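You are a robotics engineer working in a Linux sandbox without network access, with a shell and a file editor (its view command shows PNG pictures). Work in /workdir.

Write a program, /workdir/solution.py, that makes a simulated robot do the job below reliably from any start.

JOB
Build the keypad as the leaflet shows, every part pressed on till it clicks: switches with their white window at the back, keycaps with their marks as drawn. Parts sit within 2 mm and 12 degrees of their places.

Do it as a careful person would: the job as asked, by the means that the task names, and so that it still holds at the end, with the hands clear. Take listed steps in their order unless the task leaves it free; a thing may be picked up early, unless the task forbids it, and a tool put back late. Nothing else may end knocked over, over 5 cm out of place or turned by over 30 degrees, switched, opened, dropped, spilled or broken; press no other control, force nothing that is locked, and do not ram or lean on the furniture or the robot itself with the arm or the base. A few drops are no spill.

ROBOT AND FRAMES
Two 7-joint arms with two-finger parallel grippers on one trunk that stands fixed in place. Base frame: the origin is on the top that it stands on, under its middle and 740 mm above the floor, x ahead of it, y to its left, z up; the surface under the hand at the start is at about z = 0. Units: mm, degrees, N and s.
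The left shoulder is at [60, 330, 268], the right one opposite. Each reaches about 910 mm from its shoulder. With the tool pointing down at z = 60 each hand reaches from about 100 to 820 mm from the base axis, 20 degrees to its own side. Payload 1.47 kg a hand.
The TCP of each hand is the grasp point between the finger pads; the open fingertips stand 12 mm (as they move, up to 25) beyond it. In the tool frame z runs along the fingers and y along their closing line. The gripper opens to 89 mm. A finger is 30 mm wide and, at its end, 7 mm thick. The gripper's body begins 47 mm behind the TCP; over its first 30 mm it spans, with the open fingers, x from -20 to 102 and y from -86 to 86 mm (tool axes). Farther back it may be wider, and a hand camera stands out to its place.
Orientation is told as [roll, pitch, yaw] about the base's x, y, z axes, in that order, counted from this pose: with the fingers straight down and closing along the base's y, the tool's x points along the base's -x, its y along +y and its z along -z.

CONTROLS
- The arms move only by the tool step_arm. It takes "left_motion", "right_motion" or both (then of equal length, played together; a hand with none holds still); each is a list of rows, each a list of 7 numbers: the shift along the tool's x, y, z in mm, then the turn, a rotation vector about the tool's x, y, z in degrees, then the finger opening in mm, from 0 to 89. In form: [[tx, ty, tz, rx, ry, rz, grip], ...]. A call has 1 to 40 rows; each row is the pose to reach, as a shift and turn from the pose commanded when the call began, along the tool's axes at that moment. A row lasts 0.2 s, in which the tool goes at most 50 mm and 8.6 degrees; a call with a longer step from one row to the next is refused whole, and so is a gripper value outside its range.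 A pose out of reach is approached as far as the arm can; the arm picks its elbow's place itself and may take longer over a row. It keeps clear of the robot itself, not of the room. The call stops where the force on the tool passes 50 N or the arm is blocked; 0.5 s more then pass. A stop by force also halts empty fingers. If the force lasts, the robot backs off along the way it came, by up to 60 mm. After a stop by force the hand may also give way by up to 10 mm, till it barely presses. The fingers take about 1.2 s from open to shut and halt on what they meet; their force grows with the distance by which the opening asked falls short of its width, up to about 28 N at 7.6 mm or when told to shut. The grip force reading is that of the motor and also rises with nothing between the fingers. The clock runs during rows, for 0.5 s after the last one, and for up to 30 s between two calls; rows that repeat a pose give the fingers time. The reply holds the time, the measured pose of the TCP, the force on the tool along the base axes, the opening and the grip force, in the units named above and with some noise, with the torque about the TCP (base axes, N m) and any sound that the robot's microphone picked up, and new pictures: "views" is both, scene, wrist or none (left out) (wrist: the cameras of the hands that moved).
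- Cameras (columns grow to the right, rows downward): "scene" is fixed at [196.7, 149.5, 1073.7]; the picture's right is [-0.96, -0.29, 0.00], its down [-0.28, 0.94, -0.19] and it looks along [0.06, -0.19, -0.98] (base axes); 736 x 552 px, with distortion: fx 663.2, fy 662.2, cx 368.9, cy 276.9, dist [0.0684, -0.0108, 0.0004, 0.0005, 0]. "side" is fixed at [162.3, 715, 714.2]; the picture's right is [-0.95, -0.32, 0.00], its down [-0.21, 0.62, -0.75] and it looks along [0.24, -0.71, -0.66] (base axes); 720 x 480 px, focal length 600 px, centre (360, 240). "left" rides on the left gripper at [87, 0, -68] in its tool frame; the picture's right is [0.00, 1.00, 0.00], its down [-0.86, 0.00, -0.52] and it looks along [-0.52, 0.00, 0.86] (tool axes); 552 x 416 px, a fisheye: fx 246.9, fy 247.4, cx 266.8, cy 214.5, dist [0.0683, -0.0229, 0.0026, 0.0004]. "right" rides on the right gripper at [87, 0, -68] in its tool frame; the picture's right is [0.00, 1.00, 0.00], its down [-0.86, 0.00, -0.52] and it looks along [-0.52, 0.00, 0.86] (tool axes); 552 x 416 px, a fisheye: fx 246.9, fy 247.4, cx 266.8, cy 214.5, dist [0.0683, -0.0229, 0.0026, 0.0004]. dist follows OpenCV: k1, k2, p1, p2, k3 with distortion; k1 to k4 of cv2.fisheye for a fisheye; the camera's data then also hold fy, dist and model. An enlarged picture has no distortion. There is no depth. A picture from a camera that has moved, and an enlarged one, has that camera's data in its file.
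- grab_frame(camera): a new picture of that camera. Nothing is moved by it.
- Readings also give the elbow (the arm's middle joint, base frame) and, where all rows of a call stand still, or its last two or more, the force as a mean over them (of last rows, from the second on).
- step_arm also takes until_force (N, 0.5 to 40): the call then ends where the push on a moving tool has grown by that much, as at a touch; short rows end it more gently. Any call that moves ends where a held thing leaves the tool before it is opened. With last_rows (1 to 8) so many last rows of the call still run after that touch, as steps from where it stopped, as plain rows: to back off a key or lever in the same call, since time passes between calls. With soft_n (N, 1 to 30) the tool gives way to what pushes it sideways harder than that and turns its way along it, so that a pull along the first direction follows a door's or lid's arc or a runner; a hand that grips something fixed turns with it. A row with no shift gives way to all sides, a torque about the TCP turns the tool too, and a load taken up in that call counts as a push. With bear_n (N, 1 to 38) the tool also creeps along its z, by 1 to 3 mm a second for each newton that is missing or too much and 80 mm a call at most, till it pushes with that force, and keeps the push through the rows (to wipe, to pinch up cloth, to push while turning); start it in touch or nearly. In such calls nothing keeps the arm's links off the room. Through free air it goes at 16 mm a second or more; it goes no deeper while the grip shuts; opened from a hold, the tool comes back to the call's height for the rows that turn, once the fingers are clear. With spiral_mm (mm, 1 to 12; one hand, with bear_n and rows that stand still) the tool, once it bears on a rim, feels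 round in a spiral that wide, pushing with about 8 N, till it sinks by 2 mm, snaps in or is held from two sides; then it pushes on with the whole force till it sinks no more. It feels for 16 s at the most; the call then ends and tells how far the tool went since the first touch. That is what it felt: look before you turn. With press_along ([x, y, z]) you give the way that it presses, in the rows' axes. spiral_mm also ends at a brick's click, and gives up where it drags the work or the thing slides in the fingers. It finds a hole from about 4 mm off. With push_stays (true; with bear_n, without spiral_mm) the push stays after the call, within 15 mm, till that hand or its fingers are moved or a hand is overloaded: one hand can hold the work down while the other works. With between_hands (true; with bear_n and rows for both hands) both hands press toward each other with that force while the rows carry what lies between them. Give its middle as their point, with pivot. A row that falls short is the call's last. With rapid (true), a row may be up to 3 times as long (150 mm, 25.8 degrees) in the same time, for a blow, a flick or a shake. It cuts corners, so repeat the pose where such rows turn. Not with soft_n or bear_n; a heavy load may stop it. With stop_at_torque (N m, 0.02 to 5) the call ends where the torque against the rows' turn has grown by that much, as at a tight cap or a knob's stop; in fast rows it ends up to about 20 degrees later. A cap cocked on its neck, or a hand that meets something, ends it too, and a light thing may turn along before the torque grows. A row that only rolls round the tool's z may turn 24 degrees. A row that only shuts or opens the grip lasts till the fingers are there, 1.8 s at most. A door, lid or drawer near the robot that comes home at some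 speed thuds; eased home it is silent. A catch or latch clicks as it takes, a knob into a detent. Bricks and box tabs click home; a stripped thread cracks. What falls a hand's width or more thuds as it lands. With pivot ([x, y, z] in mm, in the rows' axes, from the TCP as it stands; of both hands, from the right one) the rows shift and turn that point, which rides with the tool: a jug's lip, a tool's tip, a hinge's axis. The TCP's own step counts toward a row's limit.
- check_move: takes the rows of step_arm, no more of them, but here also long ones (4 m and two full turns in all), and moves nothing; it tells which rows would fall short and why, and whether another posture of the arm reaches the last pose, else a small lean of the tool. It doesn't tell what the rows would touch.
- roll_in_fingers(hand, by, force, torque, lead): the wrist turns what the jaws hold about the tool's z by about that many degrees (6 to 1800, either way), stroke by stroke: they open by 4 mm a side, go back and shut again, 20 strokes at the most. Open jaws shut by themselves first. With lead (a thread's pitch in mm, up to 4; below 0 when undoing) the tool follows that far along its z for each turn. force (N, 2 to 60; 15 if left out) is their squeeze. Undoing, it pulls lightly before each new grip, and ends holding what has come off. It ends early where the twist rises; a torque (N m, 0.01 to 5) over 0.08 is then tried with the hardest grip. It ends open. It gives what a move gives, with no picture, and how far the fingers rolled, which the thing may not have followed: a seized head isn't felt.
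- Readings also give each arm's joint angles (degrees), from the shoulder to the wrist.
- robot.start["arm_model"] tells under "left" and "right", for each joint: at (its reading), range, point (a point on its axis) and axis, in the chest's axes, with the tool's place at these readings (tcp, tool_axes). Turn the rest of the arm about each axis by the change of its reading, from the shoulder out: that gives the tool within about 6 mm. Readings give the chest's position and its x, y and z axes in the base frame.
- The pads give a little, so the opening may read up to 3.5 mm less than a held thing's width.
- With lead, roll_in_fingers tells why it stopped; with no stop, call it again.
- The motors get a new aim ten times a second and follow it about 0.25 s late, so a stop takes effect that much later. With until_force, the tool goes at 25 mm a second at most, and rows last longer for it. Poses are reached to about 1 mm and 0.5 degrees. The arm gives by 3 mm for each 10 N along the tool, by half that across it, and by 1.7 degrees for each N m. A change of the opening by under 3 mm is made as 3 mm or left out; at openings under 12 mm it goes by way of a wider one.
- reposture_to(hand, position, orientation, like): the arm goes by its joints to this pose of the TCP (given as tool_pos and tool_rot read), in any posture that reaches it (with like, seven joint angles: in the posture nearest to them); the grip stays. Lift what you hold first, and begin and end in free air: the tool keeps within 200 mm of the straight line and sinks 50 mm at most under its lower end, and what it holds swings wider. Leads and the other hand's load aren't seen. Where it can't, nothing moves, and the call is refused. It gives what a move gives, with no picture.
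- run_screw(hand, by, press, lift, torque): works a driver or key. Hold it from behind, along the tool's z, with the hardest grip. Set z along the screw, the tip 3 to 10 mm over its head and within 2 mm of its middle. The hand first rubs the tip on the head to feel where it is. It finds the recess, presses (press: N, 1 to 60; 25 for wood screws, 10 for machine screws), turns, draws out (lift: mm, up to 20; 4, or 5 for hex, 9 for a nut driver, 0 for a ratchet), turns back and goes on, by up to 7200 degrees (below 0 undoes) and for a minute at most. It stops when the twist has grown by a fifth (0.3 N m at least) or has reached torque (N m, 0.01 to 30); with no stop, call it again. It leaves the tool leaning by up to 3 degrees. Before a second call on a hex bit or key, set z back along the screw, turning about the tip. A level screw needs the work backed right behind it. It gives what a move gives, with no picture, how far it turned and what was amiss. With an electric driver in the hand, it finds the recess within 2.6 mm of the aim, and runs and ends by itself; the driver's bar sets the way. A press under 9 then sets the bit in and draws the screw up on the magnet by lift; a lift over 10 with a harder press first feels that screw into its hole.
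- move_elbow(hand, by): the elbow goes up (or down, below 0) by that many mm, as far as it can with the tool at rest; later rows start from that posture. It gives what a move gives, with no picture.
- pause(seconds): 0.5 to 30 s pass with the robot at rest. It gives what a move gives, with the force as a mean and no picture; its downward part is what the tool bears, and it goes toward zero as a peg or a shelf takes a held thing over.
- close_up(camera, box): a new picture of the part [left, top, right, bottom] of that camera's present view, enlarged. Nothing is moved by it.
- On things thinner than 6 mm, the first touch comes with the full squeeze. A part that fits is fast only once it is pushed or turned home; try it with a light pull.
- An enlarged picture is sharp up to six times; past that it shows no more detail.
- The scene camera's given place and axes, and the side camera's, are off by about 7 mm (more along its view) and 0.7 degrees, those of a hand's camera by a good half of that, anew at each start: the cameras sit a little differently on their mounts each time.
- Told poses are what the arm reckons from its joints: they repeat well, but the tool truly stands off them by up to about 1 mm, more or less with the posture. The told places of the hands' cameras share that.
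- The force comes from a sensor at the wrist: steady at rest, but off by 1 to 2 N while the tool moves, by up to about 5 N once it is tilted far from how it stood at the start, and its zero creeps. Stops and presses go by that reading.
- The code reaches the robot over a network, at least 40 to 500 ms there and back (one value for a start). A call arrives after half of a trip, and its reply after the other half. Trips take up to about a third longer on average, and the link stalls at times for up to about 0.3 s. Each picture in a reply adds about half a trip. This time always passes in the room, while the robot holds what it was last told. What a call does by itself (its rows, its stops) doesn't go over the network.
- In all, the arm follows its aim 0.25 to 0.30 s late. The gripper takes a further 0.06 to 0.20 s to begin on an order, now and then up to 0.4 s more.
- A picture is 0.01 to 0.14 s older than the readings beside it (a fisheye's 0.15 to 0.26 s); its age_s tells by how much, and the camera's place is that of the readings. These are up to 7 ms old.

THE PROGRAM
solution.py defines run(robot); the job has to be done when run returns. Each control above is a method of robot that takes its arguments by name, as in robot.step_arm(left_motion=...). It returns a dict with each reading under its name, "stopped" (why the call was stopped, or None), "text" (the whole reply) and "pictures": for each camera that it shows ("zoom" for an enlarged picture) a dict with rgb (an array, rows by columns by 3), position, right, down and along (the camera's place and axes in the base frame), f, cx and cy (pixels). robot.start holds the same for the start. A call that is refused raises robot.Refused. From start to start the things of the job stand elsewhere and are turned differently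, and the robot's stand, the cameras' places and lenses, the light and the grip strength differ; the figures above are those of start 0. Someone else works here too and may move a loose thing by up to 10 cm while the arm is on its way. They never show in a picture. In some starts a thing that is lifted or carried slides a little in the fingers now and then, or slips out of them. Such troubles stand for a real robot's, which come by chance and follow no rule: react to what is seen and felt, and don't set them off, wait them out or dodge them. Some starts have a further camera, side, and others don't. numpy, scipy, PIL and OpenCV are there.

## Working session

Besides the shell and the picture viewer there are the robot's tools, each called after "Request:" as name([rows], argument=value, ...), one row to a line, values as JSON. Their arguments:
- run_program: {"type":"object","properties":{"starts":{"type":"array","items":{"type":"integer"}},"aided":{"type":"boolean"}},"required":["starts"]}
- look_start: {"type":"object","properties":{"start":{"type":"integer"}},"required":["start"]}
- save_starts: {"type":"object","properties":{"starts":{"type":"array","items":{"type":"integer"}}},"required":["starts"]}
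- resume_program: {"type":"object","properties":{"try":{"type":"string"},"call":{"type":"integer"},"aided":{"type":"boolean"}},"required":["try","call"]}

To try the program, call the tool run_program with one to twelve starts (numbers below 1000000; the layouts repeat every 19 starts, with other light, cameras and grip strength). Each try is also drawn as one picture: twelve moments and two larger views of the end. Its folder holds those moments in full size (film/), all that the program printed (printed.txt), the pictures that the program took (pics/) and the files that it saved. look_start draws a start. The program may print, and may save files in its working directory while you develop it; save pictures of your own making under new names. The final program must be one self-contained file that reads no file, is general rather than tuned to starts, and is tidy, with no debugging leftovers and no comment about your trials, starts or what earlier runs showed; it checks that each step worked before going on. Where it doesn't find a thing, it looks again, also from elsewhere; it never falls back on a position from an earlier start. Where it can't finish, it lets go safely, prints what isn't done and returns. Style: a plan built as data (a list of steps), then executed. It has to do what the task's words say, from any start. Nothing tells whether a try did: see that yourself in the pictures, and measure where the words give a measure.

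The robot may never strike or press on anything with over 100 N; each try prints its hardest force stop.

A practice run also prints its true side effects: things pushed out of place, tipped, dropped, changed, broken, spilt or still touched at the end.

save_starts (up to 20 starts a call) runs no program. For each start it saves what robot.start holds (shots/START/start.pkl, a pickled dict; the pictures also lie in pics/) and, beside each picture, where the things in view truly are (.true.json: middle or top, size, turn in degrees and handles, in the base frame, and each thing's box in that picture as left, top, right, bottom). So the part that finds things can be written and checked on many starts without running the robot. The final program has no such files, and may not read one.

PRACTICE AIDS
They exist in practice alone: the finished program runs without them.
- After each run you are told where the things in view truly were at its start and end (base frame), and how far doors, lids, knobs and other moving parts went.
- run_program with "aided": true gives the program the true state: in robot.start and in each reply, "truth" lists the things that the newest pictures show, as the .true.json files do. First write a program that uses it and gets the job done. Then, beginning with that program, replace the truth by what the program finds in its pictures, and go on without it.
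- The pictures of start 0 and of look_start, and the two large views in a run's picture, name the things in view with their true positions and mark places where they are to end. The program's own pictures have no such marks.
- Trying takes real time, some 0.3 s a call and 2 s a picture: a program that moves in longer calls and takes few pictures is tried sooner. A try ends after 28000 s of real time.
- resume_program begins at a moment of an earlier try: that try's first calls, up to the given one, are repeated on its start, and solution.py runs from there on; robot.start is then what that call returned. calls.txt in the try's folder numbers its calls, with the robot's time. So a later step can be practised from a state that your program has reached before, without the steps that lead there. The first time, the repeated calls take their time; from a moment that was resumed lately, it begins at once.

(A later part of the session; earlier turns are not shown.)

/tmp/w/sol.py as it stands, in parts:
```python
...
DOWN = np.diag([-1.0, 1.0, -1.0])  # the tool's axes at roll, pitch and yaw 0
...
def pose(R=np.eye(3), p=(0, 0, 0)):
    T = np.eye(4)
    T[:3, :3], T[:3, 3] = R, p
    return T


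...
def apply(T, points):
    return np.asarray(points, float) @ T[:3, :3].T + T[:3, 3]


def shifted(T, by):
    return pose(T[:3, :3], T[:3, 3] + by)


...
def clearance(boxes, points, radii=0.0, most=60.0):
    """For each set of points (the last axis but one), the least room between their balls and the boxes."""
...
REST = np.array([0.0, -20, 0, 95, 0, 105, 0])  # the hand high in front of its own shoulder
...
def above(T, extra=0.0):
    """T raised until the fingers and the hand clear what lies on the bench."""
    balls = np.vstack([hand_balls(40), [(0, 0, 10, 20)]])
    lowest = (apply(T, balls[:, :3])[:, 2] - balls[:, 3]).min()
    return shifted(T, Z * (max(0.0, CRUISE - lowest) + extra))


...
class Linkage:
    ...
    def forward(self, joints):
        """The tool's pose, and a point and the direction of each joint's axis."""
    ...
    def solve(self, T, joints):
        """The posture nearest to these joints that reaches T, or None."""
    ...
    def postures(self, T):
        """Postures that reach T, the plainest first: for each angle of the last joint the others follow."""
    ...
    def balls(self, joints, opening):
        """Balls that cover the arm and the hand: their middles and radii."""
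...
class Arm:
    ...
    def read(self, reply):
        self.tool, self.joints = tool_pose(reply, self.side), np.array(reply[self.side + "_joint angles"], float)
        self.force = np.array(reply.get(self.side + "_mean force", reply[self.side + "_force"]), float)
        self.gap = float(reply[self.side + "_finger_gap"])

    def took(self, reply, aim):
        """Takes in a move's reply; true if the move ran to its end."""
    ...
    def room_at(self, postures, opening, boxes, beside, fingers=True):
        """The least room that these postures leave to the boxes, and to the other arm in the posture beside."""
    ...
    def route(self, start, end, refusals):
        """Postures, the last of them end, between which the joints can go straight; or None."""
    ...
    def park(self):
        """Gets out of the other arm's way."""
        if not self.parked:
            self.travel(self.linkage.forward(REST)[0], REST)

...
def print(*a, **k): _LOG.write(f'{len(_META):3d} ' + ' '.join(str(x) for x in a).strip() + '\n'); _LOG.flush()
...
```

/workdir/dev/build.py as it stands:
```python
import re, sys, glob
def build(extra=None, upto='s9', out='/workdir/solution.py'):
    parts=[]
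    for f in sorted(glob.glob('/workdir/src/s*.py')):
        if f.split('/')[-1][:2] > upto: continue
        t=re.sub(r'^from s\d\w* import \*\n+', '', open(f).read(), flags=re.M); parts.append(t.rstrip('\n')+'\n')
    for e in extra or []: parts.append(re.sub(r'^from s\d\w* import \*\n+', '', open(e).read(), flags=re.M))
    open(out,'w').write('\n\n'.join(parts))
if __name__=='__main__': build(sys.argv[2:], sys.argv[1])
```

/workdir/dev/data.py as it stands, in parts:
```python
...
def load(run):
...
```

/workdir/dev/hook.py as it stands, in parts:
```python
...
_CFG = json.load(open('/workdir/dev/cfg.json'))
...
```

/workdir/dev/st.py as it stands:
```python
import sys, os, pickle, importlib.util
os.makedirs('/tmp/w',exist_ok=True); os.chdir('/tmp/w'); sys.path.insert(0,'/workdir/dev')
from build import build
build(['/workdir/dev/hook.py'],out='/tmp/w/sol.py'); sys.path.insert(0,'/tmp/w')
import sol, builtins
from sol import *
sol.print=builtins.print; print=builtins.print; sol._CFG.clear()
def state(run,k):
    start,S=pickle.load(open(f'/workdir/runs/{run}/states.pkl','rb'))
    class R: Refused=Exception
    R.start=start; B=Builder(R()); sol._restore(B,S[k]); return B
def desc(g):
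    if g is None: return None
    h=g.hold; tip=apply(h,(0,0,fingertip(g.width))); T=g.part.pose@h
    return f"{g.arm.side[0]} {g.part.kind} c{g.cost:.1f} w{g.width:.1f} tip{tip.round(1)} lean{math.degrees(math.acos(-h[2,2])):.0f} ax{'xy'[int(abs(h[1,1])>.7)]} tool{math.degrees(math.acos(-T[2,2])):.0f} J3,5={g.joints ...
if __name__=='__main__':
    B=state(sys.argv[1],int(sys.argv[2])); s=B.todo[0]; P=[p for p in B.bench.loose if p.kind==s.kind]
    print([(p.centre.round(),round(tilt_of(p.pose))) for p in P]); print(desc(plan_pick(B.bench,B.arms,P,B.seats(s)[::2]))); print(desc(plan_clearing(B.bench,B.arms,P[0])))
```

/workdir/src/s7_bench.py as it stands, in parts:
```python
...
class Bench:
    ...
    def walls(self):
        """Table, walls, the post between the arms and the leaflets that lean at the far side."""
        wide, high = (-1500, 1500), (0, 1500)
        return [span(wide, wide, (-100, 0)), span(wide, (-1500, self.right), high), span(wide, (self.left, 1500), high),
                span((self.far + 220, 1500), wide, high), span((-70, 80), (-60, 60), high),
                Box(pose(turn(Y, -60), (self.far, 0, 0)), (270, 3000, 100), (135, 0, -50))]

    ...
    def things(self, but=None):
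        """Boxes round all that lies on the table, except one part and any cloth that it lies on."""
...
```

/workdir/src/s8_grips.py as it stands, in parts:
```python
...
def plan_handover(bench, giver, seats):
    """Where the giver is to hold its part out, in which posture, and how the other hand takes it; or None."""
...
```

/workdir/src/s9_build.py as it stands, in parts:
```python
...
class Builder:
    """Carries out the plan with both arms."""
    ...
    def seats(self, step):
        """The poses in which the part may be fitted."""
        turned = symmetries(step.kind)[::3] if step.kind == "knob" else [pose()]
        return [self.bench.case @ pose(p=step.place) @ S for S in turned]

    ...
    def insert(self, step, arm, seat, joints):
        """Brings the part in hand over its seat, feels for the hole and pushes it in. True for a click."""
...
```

View /workdir/runs/022_start8/film.png

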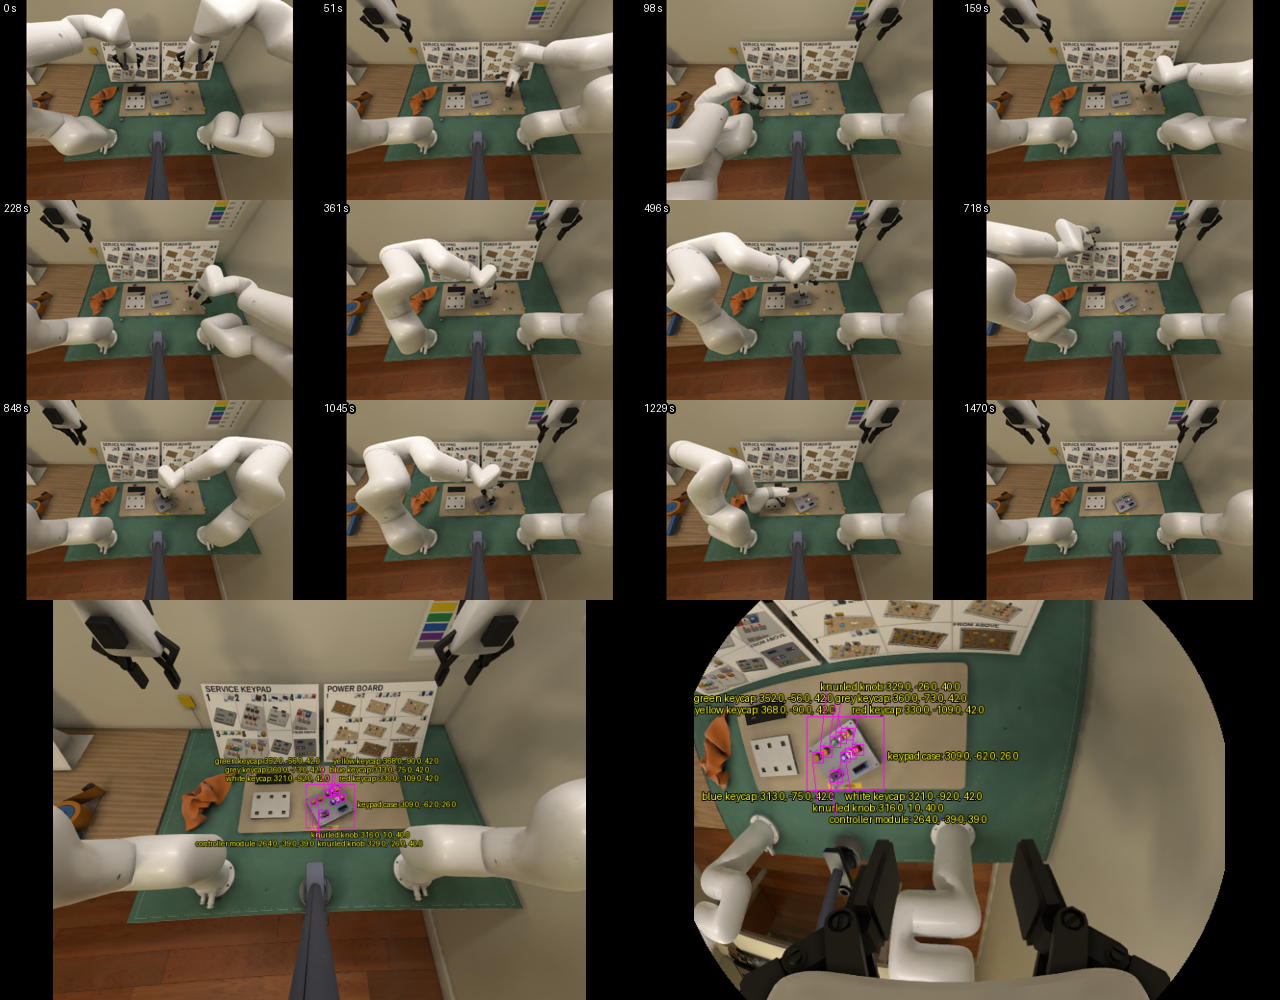

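```bash
cd /workdir; grep "passed its limit" runs/022_start8/log.txt | head -1 | cut -c1-600; awk '$2>703 && $2<722' runs/022_start8/calls.txt; grep -c refused runs/022*/log.txt runs/021*/log.txt; dev/lg 022_start8 STATE 120 127; python - <<'EOF'
import sys; sys.path.insert(0,'/workdir/dev')
from st import *
B=state('022_start8',13); L=B.arms[0]
a=np.array([17,-32,-9,166,10,75,-157.]); b=np.array([3,13,22,144,-4,-5,-52.])
for t in np.linspace(0,1,5):
    q=a+(b-a)*t; T,P,_=L.linkage.forward(q); print(q.round(),T[:3,3].round(),T[:3,2].round(2),'wrist',P[5].round(), round(L.room_at([q],14,B.bench.walls()+B.bench.things(),REST)))
print(B.bench.case[:3,3], L.linkage.limits)
EOF
```

```text
126 REPLY left 715 ['head pan, tilt: [-2.4, 60.7]', 'stops so far: 1, the hardest at 50 N', 'stopped (left hand): the force on the tool passed its limit at 50 N (the readings are from after the stop); the commanded pose is now the measured one']
528 704.2 s step_arm
529 705.4 s step_arm
530 706.8 s step_arm
531 706.9 s close_up
532 710.7 s reposture_to
533 713.1 s reposture_to
534 715.3 s reposture_to
535 716.5 s step_arm
536 718.2 s reposture_to
537 720.5 s reposture_to
runs/022_start0/log.txt:0
runs/022_start1/log.txt:6
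runs/022_start4/log.txt:0
runs/022_start8/log.txt:2
runs/021_start10/log.txt:0
runs/021_start11/log.txt:0
runs/021_start17/log.txt:0
runs/021_start3/log.txt:0
123 STATE 13 pick_one call 513 t [682.9]
126 STATE 14 take_stock call 534 t [715.3]
[  17.  -32.   -9.  166.   10.   75. -157.] [188. 257. 115.] [-0.51 -0.16 -0.84] wrist [249. 307. 361.] 13
[  14.  -21.   -1.  160.    6.   55. -131.] [287. 260.  92.] [-0.27 -0.04 -0.96] wrist [281. 282. 349.] 44
[  10.  -10.    6.  155.    3.   35. -104.] [381. 235.  79.] [-0.01 -0.01 -1.  ] wrist [310. 255. 327.] 32
[  6.   2.  14. 150.  -0.  15. -78.] [459. 177.  75.] [ 0.22 -0.09 -0.97] wrist [335. 226. 297.] 28
[  3.  13.  22. 144.  -4.  -5. -52.] [513.  99.  84.] [ 0.41 -0.27 -0.87] wrist [353. 196. 262.] 24
[345.16 -30.98  28.79] [[-175.  175.]
 [-116.  118.]
 [-175.  175.]
 [  -3.  181.]
 [-175.  175.]
 [ -95.  178.]
 [-175.  175.]]
```

```bash
cd /workdir; grep -h refused runs/022*/log.txt | sed -e 's/  */ /g' -e 's/\. / /g' | cut -c1-200; python - <<'EOF'
import sys; sys.path.insert(0,'/workdir/dev')
from st import *
B=state('022_start8',13); L=B.arms[0]; B2=state('022_start8',14); print('after stop',B2.arms[0].joints, B2.arms[0].tool[:3,3], B2.arms[0].force)
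a=np.array([3,13,22,144,-4,-5,-52.]); b=np.array([-11,58,53,122,-18,-85,53.])
for q in [*np.linspace(a,b,7),B2.arms[0].joints]:
    T,P,_=L.linkage.forward(q); m,r=L.linkage.balls(q,14); c=clearance(B.bench.things(),m[:,None],r[:,None]) ; print(q.round(),T[:3,3].round(),T[:3,2].round(2),T[:3,0].round(2),'wrist',P[5].round(), c.argmin(), c.min().round(), (m[:,2]-r).min().round())
EOF
```

```text
157 refused it found no way there; nothing moved left [ 88 21 -126 152 -151 -49 -151.] [ 51 -1 -70 141 -85 30 -90.] [ 1 -20 -0 95 -0 105 0.]
161 refused it found no way there; nothing moved right [ 26 22 -1 166 -38 -77 -141.] [ 40 3 4 159 -17 -16 -23.] [ 2 -20 -2 95 -0 105 1.]
161 refused it found no way there; nothing moved right [ 28 3 16 159 -14 -16 -26.] [ 54 -16 8 152 4 44 95.] [ 2 -20 -2 95 -0 105 1.]
161 refused it found no way there; nothing moved right [ 28 3 16 159 -14 -16 -26.] [ 41 -6 12 155 -5 14 34.] [ 2 -20 -2 95 -0 105 1.]
201 refused it found no way there; nothing moved left [ 45 30 25 97 76 6 103.] [ 34 20 33 113 165 -51 39.] [ 0 -20 -0 95 0 105 -0.]
201 refused it found no way there; nothing moved left [ 45 30 25 97 76 6 103.] [ 40 25 29 105 120 -23 71.] [ 0 -20 -0 95 0 105 -0.]
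126 refused it found no way there; nothing moved left [ 17 -32 -9 166 10 75 -157.] [ 3 13 22 144 -4 -5 -52.] [ 1 -20 -0 95 -0 105 0.]
215 refused it found no way there; nothing moved left [ 26 20 -3 167 -41 -74 -139.] [ 52 15 -11 145 -18 -13 16.] [ 1 -20 -1 95 -0 105 0.]
after stop [-30.8  41.3  71.2 159.7  24.4 -31.7 -68.6] [364.5  24.9  43.1] [ 0.4 -0.7  0.2]
[  3.  13.  22. 144.  -4.  -5. -52.] [513.  99.  84.] [ 0.41 -0.27 -0.87] [ 0.11 -0.93  0.34] wrist [353. 196. 262.] 30 43.0 51.0
[  1.  20.  27. 140.  -6. -18. -34.] [537.  45. 101.] [ 0.5  -0.42 -0.76] [ 0.26 -0.76  0.6 ] wrist [361. 175. 239.] 0 60.0 70.0
[ -2.  28.  32. 137.  -9. -32. -17.] [553.  -2. 130.] [ 0.57 -0.56 -0.59] [ 0.39 -0.45  0.8 ] wrist [367. 155. 217.] 0 60.0 103.0
[ -4.  36.  38. 133. -11. -45.   0.] [565. -34. 169.] [ 0.64 -0.67 -0.39] [ 0.49 -0.04  0.87] wrist [372. 134. 199.] 0 60.0 131.0
[ -6.  43.  43. 129. -13. -58.  18.] [576. -45. 215.] [ 0.69 -0.7  -0.15] [0.55 0.38 0.74] wrist [375. 115. 184.] 0 60.0 116.0
[ -9.  50.  48. 126. -16. -72.  36.] [586. -31. 262.] [ 0.75 -0.65  0.09] [0.56 0.71 0.42] wrist [380.  97. 173.] 0 60.0 105.0
[-11.  58.  53. 122. -18. -85.  53.] [594.   7. 301.] [ 0.81 -0.5   0.32] [ 0.53  0.85 -0.02] wrist [386.  81. 166.] 0 60.0 98.0
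[-31.  41.  71. 160.  24. -32. -69.] [364.  24.  43.] [ 0.25 -0.59 -0.77] [ 0.3  -0.71  0.64] wrist [228. 161. 215.] 29 -17.0 15.0
```

```bash
cd /workdir; python - <<'EOF'
import sys; sys.path.insert(0,'/workdir/dev')
from st import *
B=state('022_start8',14); L,R=B.arms; B.bench.case=state('022_start8',13).bench.case
q0=np.array([17,-32,-9,166,10,75,-157.]); L.joints=q0; L.tool=L.aim=L.linkage.forward(q0)[0]
T,j,g=plan_handover(B.bench,L,B.seats(B.todo[0])); print(T.round(2),j.round())
end=L.linkage.solve(above(T),j); r=L.route(q0,end,0); print(np.round(r))
a=np.array([3,13,22,144,-4,-5,-52.])
for q in np.linspace(a,r[-1],9):
    T,P,_=L.linkage.forward(q); m,rr=L.linkage.balls(q,14); c=clearance(B.bench.things(),m[:,None],rr[:,None]) ; print(q.round(),T[:3,3].round(),T[:3,2].round(2),c.argmin(), c.min().round(), (m[:,2]-rr).min().round())
EOF
```

```text
[[  0.71  -0.71   0.01 368.6 ]
 [  0.01  -0.01  -1.    25.39]
 [  0.71   0.71  -0.   158.91]
 [  0.     0.     0.     1.  ]] [ -3.  48.  12. 137. -83. -81.  40.]
[[  3.  13.  22. 144.  -4.  -5. -51.]
 [ -3.  48.  12. 137. -83. -81.  40.]]
[  3.  13.  22. 144.  -4.  -5. -52.] [513.  99.  84.] [ 0.41 -0.27 -0.87] 30 43.0 51.0
[  2.  17.  21. 143. -14. -15. -40.] [528.  83.  86.] [ 0.47 -0.35 -0.81] 30 47.0 54.0
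[  1.  22.  20. 142. -24. -24. -29.] [531.  63.  90.] [ 0.5  -0.45 -0.74] 30 52.0 58.0
[  1.  26.  18. 141. -34. -34. -18.] [523.  42.  95.] [ 0.5  -0.58 -0.65] 30 58.0 65.0
[ -0.  31.  17. 140. -44. -43.  -6.] [505.  23. 102.] [ 0.45 -0.7  -0.55] 0 60.0 75.0
[ -1.  35.  16. 140. -54. -53.   6.] [477.  10. 112.] [ 0.37 -0.82 -0.44] 0 60.0 85.0
[ -2.  39.  15. 139. -64. -62.  17.] [443.   5. 125.] [ 0.26 -0.91 -0.31] 4 44.0 61.0
[ -2.  44.  14. 138. -74. -72.  28.] [406.   9. 141.] [ 0.14 -0.98 -0.16] 4 24.0 38.0
[ -3.  48.  12. 137. -83. -81.  40.] [369.  25. 159.] [ 0.01 -1.   -0.  ] 4 6.0 15.0
```

```bash
cd /workdir; cat > dev/x5.py <<'EOF'
import pickle
np.set_printoptions(suppress=True, linewidth=250, precision=0)
def run(robot):
    B=Builder(robot); L,R=B.arms; B.bench.left,B.bench.far=900,520; R.park(); L.park(); rows=[]
    def go(q):
        q=np.array(q,float); T=L.linkage.forward(q)[0]; a=L.joints
        try: r=robot.reposture_to(hand='left',position=T[:3,3].tolist(),orientation=Rotation.from_matrix(T[:3,:3]@DOWN).as_euler('xyz',degrees=True).tolist(),like=q.tolist()); t=r['time_s']; L.took(r,T); out=r['stopped'] and 'stop'
        except robot.Refused as e: out=str(e)[:30]; t=0
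        rows.append((a,q,L.joints,out,t)); return out
    rng=np.random.default_rng(1); goal=np.array([-3,48,12,137,-83,-81,40.]); mid=np.array([3,13,22,144,-4,-5,-52.]); J=np.eye(7)
    for lift in (200,130,60,0):
        Tm=shifted(L.linkage.forward(mid)[0],Z*lift); Tg=shifted(L.linkage.forward(goal)[0],Z*lift)
        m,g=L.linkage.solve(Tm,mid),L.linkage.solve(Tg,goal)
        for q in (REST,(REST+m)/2,m,g,(g+m)/2,m): go(q)
    go(REST); n=0
    while n<140:
        T=pose(Rotation.random(random_state=rng).as_matrix(),rng.uniform((200,-100,150),(480,400,300)))
        if T[2,2]>0.1: continue
        P=L.linkage.postures(T)
        if not len(P): continue
        q=P[0]; path=np.linspace(L.joints,q,15); F=np.array([L.linkage.forward(p)[0][:3,3] for p in path])
        if np.linalg.norm(F[7]-(F[0]+F[-1])/2)>120 or F[7,2]<min(F[0,2],F[-1,2])-25 or L.room_at(path,89,B.bench.walls()+B.bench.things(),R.joints)<7: continue
        go(q); n+=1
    pickle.dump(rows,open('rows.pkl','wb'))
EOF
python dev/build.py s9 dev/x5.py
```

```text
(no output)
```

Request:
run_program(starts=[8], aided=true)

```text
start 8: the program ran to its end; ended at 524 s after 167 calls; force stops 0; side effects: none; picture: runs/023_start8/film.png
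truly, at the start (base frame, mm): keypad case middle [345.0, -31.0, 26.0], turned 100.0 degrees; key switch middle [183.0, 254.0, 8.0], turned -162.0 degrees; key switch middle [285.0, 165.0, 19.0], turned 0.0 degrees; key switch middle [219.0, 55.0, 17.0], turned 32.0 degrees; key switch middle [355.0, 215.0, 19.0], turned 0.0 degrees; key switch middle [355.0, 165.0, 19.0], turned 0.0 degrees; key switch middle [355.0, 115.0, 19.0], turned 0.0 degrees; red keycap middle [419.0, -248.0, 13.0], turned -179.0 degrees; white keycap middle [246.0, -207.0, 13.0], turned 50.0 degrees; blue keycap middle [349.0, -368.0, 10.0], turned -165.0 degrees; yellow keycap middle [255.0, -357.0, 13.0], turned -151.0 degrees; grey keycap middle [352.0, -164.0, 13.0], turned 93.0 degrees; green keycap middle [260.0, -257.0, 13.0], turned 28.0 degrees; knurled knob middle [503.0, -249.0, 16.0], turned 19.0 degrees; knurled knob middle [404.0, -297.0, 16.0], turned 19.0 degrees; controller module middle [484.0, 184.0, 15.0], turned 118.0 degrees
truly, at the end (base frame, mm): keypad case middle [345.0, -31.0, 26.0], turned 101.0 degrees; key switch middle [183.0, 254.0, 8.0], turned -162.0 degrees; key switch middle [285.0, 165.0, 19.0], turned 0.0 degrees; key switch middle [219.0, 55.0, 17.0], turned 32.0 degrees; key switch middle [355.0, 215.0, 19.0], turned 0.0 degrees; key switch middle [355.0, 165.0, 19.0], turned 0.0 degrees; key switch middle [355.0, 115.0, 19.0], turned 0.0 degrees; red keycap middle [419.0, -248.0, 13.0], turned -179.0 degrees; white keycap middle [246.0, -207.0, 13.0], turned 50.0 degrees; blue keycap middle [349.0, -368.0, 10.0], turned -165.0 degrees; yellow keycap middle [255.0, -357.0, 13.0], turned -150.0 degrees; grey keycap middle [352.0, -164.0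, 13.0], turned 93.0 degrees; green keycap middle [260.0, -257.0, 13.0], turned 28.0 degrees; knurled knob middle [503.0, -249.0, 16.0], turned 19.0 degrees; knurled knob middle [404.0, -297.0, 16.0], turned 19.0 degrees; controller module middle [484.0, 184.0, 15.0], turned 118.0 degrees
```

```bash
cd /workdir; python - <<'EOF'
import pickle, numpy as np
rows=pickle.load(open('runs/023_start8/rows.pkl','rb')); f=lambda v:' '.join(f'{x:.0f}' for x in v)
d=[np.abs(q-j).max() for a,q,j,o,t in rows]
for k,(a,q,j,o,t) in enumerate(rows):
    if o or d[k]>8: print(k,f(a),'>',f(q),'=',f(j) if not o or o=='stop' else '',o or '', round(t-rows[k-1][4],1))
print(np.percentile(d,[50,75,90]))
EOF
```

```text
3 -18 -17 42 132 28 35 -73 > -7 11 17 138 -83 -81 76 = -78 81 111 158 20 7 -42  3.5
9 -18 -9 46 138 26 21 -73 > -6 23 15 141 -82 -81 61 = -77 90 91 161 -10 5 -33  2.9
15 -16 3 44 143 12 6 -64 > -4 36 14 141 -83 -81 48 = 103 -92 -100 160 -2 5 -52  3.6
21 4 13 21 144 -6 -5 -50 > -3 48 12 137 -83 -81 40 = -76 94 72 157 5 7 -68  2.9
44 36 -10 -10 135 -2 71 -120 > 54 3 -6 111 18 108 28 = 42 3 6 111 18 108 28  3.7
105 2 -26 4 147 21 74 -124 > 32 -0 -16 127 13 68 148 = 18 0 -1 127 13 68 148  6.1
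133 66 -13 -4 149 25 8 113 > 27 3 -1 104 -17 101 24 = 39 2 -13 104 -17 100 24  2.8
141 -52 9 1 130 21 126 -56 > 64 2 -49 121 -26 91 -76 = 48 2 -33 121 -27 91 -75  3.0
144 19 36 -5 108 -34 120 160 > 23 -3 -31 108 5 106 -44 = 13 -2 -20 107 6 106 -44  4.8
[1.43441412 2.78366852 5.40665641]
```

```bash
cd /workdir; python - <<'EOF'
import sys; sys.path.insert(0,'/workdir/dev')
from st import *
B=state('022_start8',14); L,R=B.arms
rows=pickle.load(open('/workdir/runs/023_start8/rows.pkl','rb')); f=lambda v:' '.join(f'{x:.0f}' for x in v)
def d(q):
    T,P,A=L.linkage.forward(q); cam=apply(T,(95,0,-83)); seg=P[5]-A[4]*np.linspace(0,300,31)[:,None]*np.sign((P[5]-P[3])@A[4])
    return np.linalg.norm(seg-cam,axis=1).min()
out=[(d(q),np.abs(q-j).max()>30,q) for a,q,j,o,t in rows]
for x in sorted(out,key=lambda x:x[0])[:14]: print(round(x[0]),x[1],f(x[2]))
print('lowest J6 ok',sorted([(round(q[5]),round(q[6])) for _,bad,q in out if not bad])[:10])
for q in [[26,22,-1,166,-38,-77,-141],[40,3,4,159,-17,-16,-23],[3,13,22,144,-4,-5,-52],[41,-6,12,155,-5,14,34],[54,-16,8,152,4,44,95],[34,20,33,113,165,-51,39],[40,25,29,105,120,-23,71],[52,15,-11,145,-18,-13,16],[51,-1,-70,141,-85,30,-90]]: print(q,round(d(np.array(q,float))))
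EOF
```

```text
95 False 32 45 26 67 -3 142 -160
96 False 61 54 -2 57 5 146 -152
98 False 57 59 31 73 -53 141 -160
126 False 30 63 13 32 42 145 132
132 False -12 26 -6 89 20 124 160
135 False 48 54 6 50 22 131 144
137 False 50 41 26 79 -24 122 -160
140 False 18 36 -4 108 -34 120 160
142 False -5 25 -12 110 8 119 160
145 False 10 53 34 63 1 116 -160
147 False 64 -21 -2 142 -23 115 160
152 False -12 32 -6 90 49 133 128
157 False -51 12 2 135 29 108 -156
158 False 29 39 -5 72 58 113 148
lowest J6 ok [(-43, -6), (-37, -8), (-30, -7), (-23, 1), (-5, -52), (-5, -52), (6, -64), (6, -64), (7, 112), (14, -160)]
[26, 22, -1, 166, -38, -77, -141] 175
[40, 3, 4, 159, -17, -16, -23] 235
[3, 13, 22, 144, -4, -5, -52] 225
[41, -6, 12, 155, -5, 14, 34] 232
[54, -16, 8, 152, 4, 44, 95] 201
[34, 20, 33, 113, 165, -51, 39] 230
[40, 25, 29, 105, 120, -23, 71] 215
[52, 15, -11, 145, -18, -13, 16] 236
[51, -1, -70, 141, -85, 30, -90] 204
```

```bash
cd /workdir; python - <<'EOF'
t=open('dev/x5.py').read(); i=t.index('    for lift in')
open('dev/x5.py','w').write(t[:i]+'''    m,g=[L.linkage.solve(shifted(L.linkage.forward(q)[0],Z*130),q) for q in (mid,goal)]
    for q in (REST,(REST+m)/2,*np.linspace(m,g,7),*np.linspace(g,m,7)[1:],(REST+m)/2,REST): go(q)
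    n=0
    while n<60:
        T=pose(Rotation.random(random_state=rng).as_matrix(),rng.uniform((150,-100,200),(480,400,330)))
        if T[2,2]>0.1: continue
        P=L.linkage.postures(T); P=P[((P[:,5]<10)|(np.abs(P[:,4])>110))&(np.abs(P[:,2])<60)]
        if not len(P): continue
        q=P[0]; path=np.linspace(L.joints,q,15); F=np.array([L.linkage.forward(p)[0][:3,3] for p in path])
        if F[:,2].min()<170 or F[:,0].max()>560 or L.room_at(path,89,B.bench.walls()+B.bench.things(),R.joints)<7: continue
        a=L.joints; k=int(np.abs(q-a).max()/(30 if n%2 else 80))+1
        for p in np.linspace(a,q,k+1)[1:]:
            if go(p) or np.abs(L.joints-p).max()>30: break
        n+=1
    pickle.dump(rows,open('rows.pkl','wb'))
''')
EOF
python dev/build.py s9 dev/x5.py
```

```text
(no output)
```

Request:
run_program(starts=[8], aided=true)

```text
start 8: the simulator could not run this start; take another
```

```bash
cd /workdir; python - <<'EOF'
import pickle, numpy as np
rows=pickle.load(open('runs/024_start8/rows.pkl','rb')); f=lambda v:' '.join(f'{x:.0f}' for x in v)
d=[np.abs(q-j).max() for a,q,j,o,t in rows]
for k,(a,q,j,o,t) in enumerate(rows):
    if o or d[k]>22: print(k,round(np.abs(a-q).max()),'|',f(a),'>',f(q),'=',f(j) if not o or o=='stop' else '',(o or '')[:12])
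print(len(rows), sum(np.abs(a-q).max()<35 for a,q,*_ in rows), np.percentile(d,[50,75,90])); print(sorted(round(j[5]) for a,q,j,o,t in rows)[:20])
EOF
```

```text
Traceback (most recent call last):
  File "<stdin>", line 2, in <module>
FileNotFoundError: [Errno 2] No such file or directory: 'runs/024_start8/rows.pkl'
```

```bash
cd /workdir; ls runs | tail -3; ls runs/024* 2>/dev/null | head; tail -12 solution.py | cut -c1-140; df -h /workdir /tmp | tail -2; du -sh runs
```

```text
022_start8
023_start8
024_start8
pics
printed.txt
solution.py
    while n<60:
        T=pose(Rotation.random(random_state=rng).as_matrix(),rng.uniform((150,-100,200),(480,400,330)))
        if T[2,2]>0.1: continue
        P=L.linkage.postures(T); P=P[((P[:,5]<10)|(np.abs(P[:,4])>110))&(np.abs(P[:,2])<60)]
        if not len(P): continue
        q=P[0]; path=np.linspace(L.joints,q,15); F=np.array([L.linkage.forward(p)[0][:3,3] for p in path])
        if F[:,2].min()<170 or F[:,0].max()>560 or L.room_at(path,89,B.bench.walls()+B.bench.things(),R.joints)<7: continue
        a=L.joints; k=int(np.abs(q-a).max()/(30 if n%2 else 80))+1
        for p in np.linspace(a,q,k+1)[1:]:
            if go(p) or np.abs(L.joints-p).max()>30: break
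        n+=1
    pickle.dump(rows,open('rows.pkl','wb'))
/dev/vda        252G  4.0G   78G   5% /
/dev/vda        252G  4.0G   78G   5% /
2.5G	runs
```

```bash
cd /workdir
cat > dev/dog.py <<'EOF'
import threading as _th, os as _os
def _dog(seconds):
    t = _th.Timer(seconds, lambda: _os._exit(3)); t.daemon = True; t.start(); return t
EOF
python - <<'EOF'
t=open('dev/x5.py').read()
t=t.replace('    while n<60:\n','    for _ in range(2500):\n        if n>=50: break\n').replace("    B=Builder(robot);","    _dog(600); B=Builder(robot);").replace("F[:,2].min()<170 or F[:,0].max()>560","F[1:,2].min()<min(170,F[0,2]) or F[1:,0].max()>max(560,F[0,0])")
t=t.replace("rows.append((a,q,L.joints,out,t)); return out","rows.append((a,q,L.joints,out,t)); pickle.dump(rows,open('rows.pkl','wb')); return out")
open('dev/x5.py','w').write(t)
h=open('dev/hook.py').read().replace("def run(robot):\n","def run(robot):\n    _dog(_CFG.get('dog', 4200))\n"); open('dev/hook.py','w').write(open('dev/dog.py').read()+h)
EOF
python dev/build.py s9 dev/dog.py dev/x5.py; grep -n "while " solution.py
```

```text
1981:        while arm.clicks == clicks:
2092:        while self.todo and failures < ATTEMPTS:
```

Request:
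run_program(starts=[8], aided=true)

```text
start 8: the program ran to its end; ended at 64 s after 39 calls; force stops 0; side effects: none; picture: runs/025_start8/film.png
truly, at the start (base frame, mm): keypad case middle [345.0, -31.0, 26.0], turned 100.0 degrees; key switch middle [183.0, 254.0, 8.0], turned -162.0 degrees; key switch middle [285.0, 165.0, 19.0], turned 0.0 degrees; key switch middle [219.0, 55.0, 17.0], turned 32.0 degrees; key switch middle [355.0, 215.0, 19.0], turned 0.0 degrees; key switch middle [355.0, 165.0, 19.0], turned 0.0 degrees; key switch middle [355.0, 115.0, 19.0], turned 0.0 degrees; red keycap middle [419.0, -248.0, 13.0], turned -179.0 degrees; white keycap middle [246.0, -207.0, 13.0], turned 50.0 degrees; blue keycap middle [349.0, -368.0, 10.0], turned -165.0 degrees; yellow keycap middle [255.0, -357.0, 13.0], turned -151.0 degrees; grey keycap middle [352.0, -164.0, 13.0], turned 93.0 degrees; green keycap middle [260.0, -257.0, 13.0], turned 28.0 degrees; knurled knob middle [503.0, -249.0, 16.0], turned 19.0 degrees; knurled knob middle [404.0, -297.0, 16.0], turned 19.0 degrees; controller module middle [484.0, 184.0, 15.0], turned 118.0 degrees
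truly, at the end (base frame, mm): keypad case middle [345.0, -31.0, 26.0], turned 100.0 degrees; key switch middle [183.0, 254.0, 8.0], turned -162.0 degrees; key switch middle [285.0, 165.0, 19.0], turned 0.0 degrees; key switch middle [219.0, 55.0, 17.0], turned 32.0 degrees; key switch middle [355.0, 215.0, 19.0], turned 0.0 degrees; key switch middle [355.0, 165.0, 19.0], turned 0.0 degrees; key switch middle [355.0, 115.0, 19.0], turned 0.0 degrees; red keycap middle [419.0, -248.0, 13.0], turned -179.0 degrees; white keycap middle [246.0, -207.0, 13.0], turned 50.0 degrees; blue keycap middle [349.0, -368.0, 10.0], turned -165.0 degrees; yellow keycap middle [255.0, -357.0, 13.0], turned -151.0 degrees; grey keycap middle [352.0, -164.0, 13.0], turned 93.0 degrees; green keycap middle [260.0, -257.0, 13.0], turned 28.0 degrees; knurled knob middle [503.0, -249.0, 16.0], turned 19.0 degrees; knurled knob middle [404.0, -297.0, 16.0], turned 19.0 degrees; controller module middle [484.0, 184.0, 15.0], turned 118.0 degrees
```

```bash
cd /workdir; python - <<'EOF'
import pickle, numpy as np, glob
rows=pickle.load(open(sorted(glob.glob('runs/*/rows.pkl'))[-1],'rb')); f=lambda v:' '.join(f'{x:.0f}' for x in v)
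d=[np.abs(q-j).max() for a,q,j,o,t in rows]
for k,(a,q,j,o,t) in enumerate(rows):
    if o or d[k]>22: print(k,round(np.abs(a-q).max()),'|',f(a),'>',f(q),'=',f(j) if not o or o=='stop' else '',(o or '')[:12])
print(len(rows), sum(np.abs(a-q).max()<35 for a,q,*_ in rows), np.percentile(d,[50,75,90])); print(sorted(round(j[5]) for a,q,j,o,t in rows)[:20])
EOF
```

```text
30 34 | -32 -1 4 136 -38 -80 50 > -66 1 28 137 -67 -82 47 = -37 1 -2 137 -66 -82 47 
34 62 | -100 -22 32 133 -60 -21 -4 > -109 -52 28 124 -4 41 -38 = -89 -45 19 123 -28 45 -21 
36 68 | -108 -78 24 116 51 99 -74 > -119 -109 16 108 114 167 -116 = -86 -88 48 106 79 132 -122 
37 24 [ 1.85481956  4.19095382 13.84332207]
[-85, -84, -82, -81, -80, -80, -79, -78, -77, -76, -75, -73, -72, -72, -64, -63, -52, -47, -47, -30]
```

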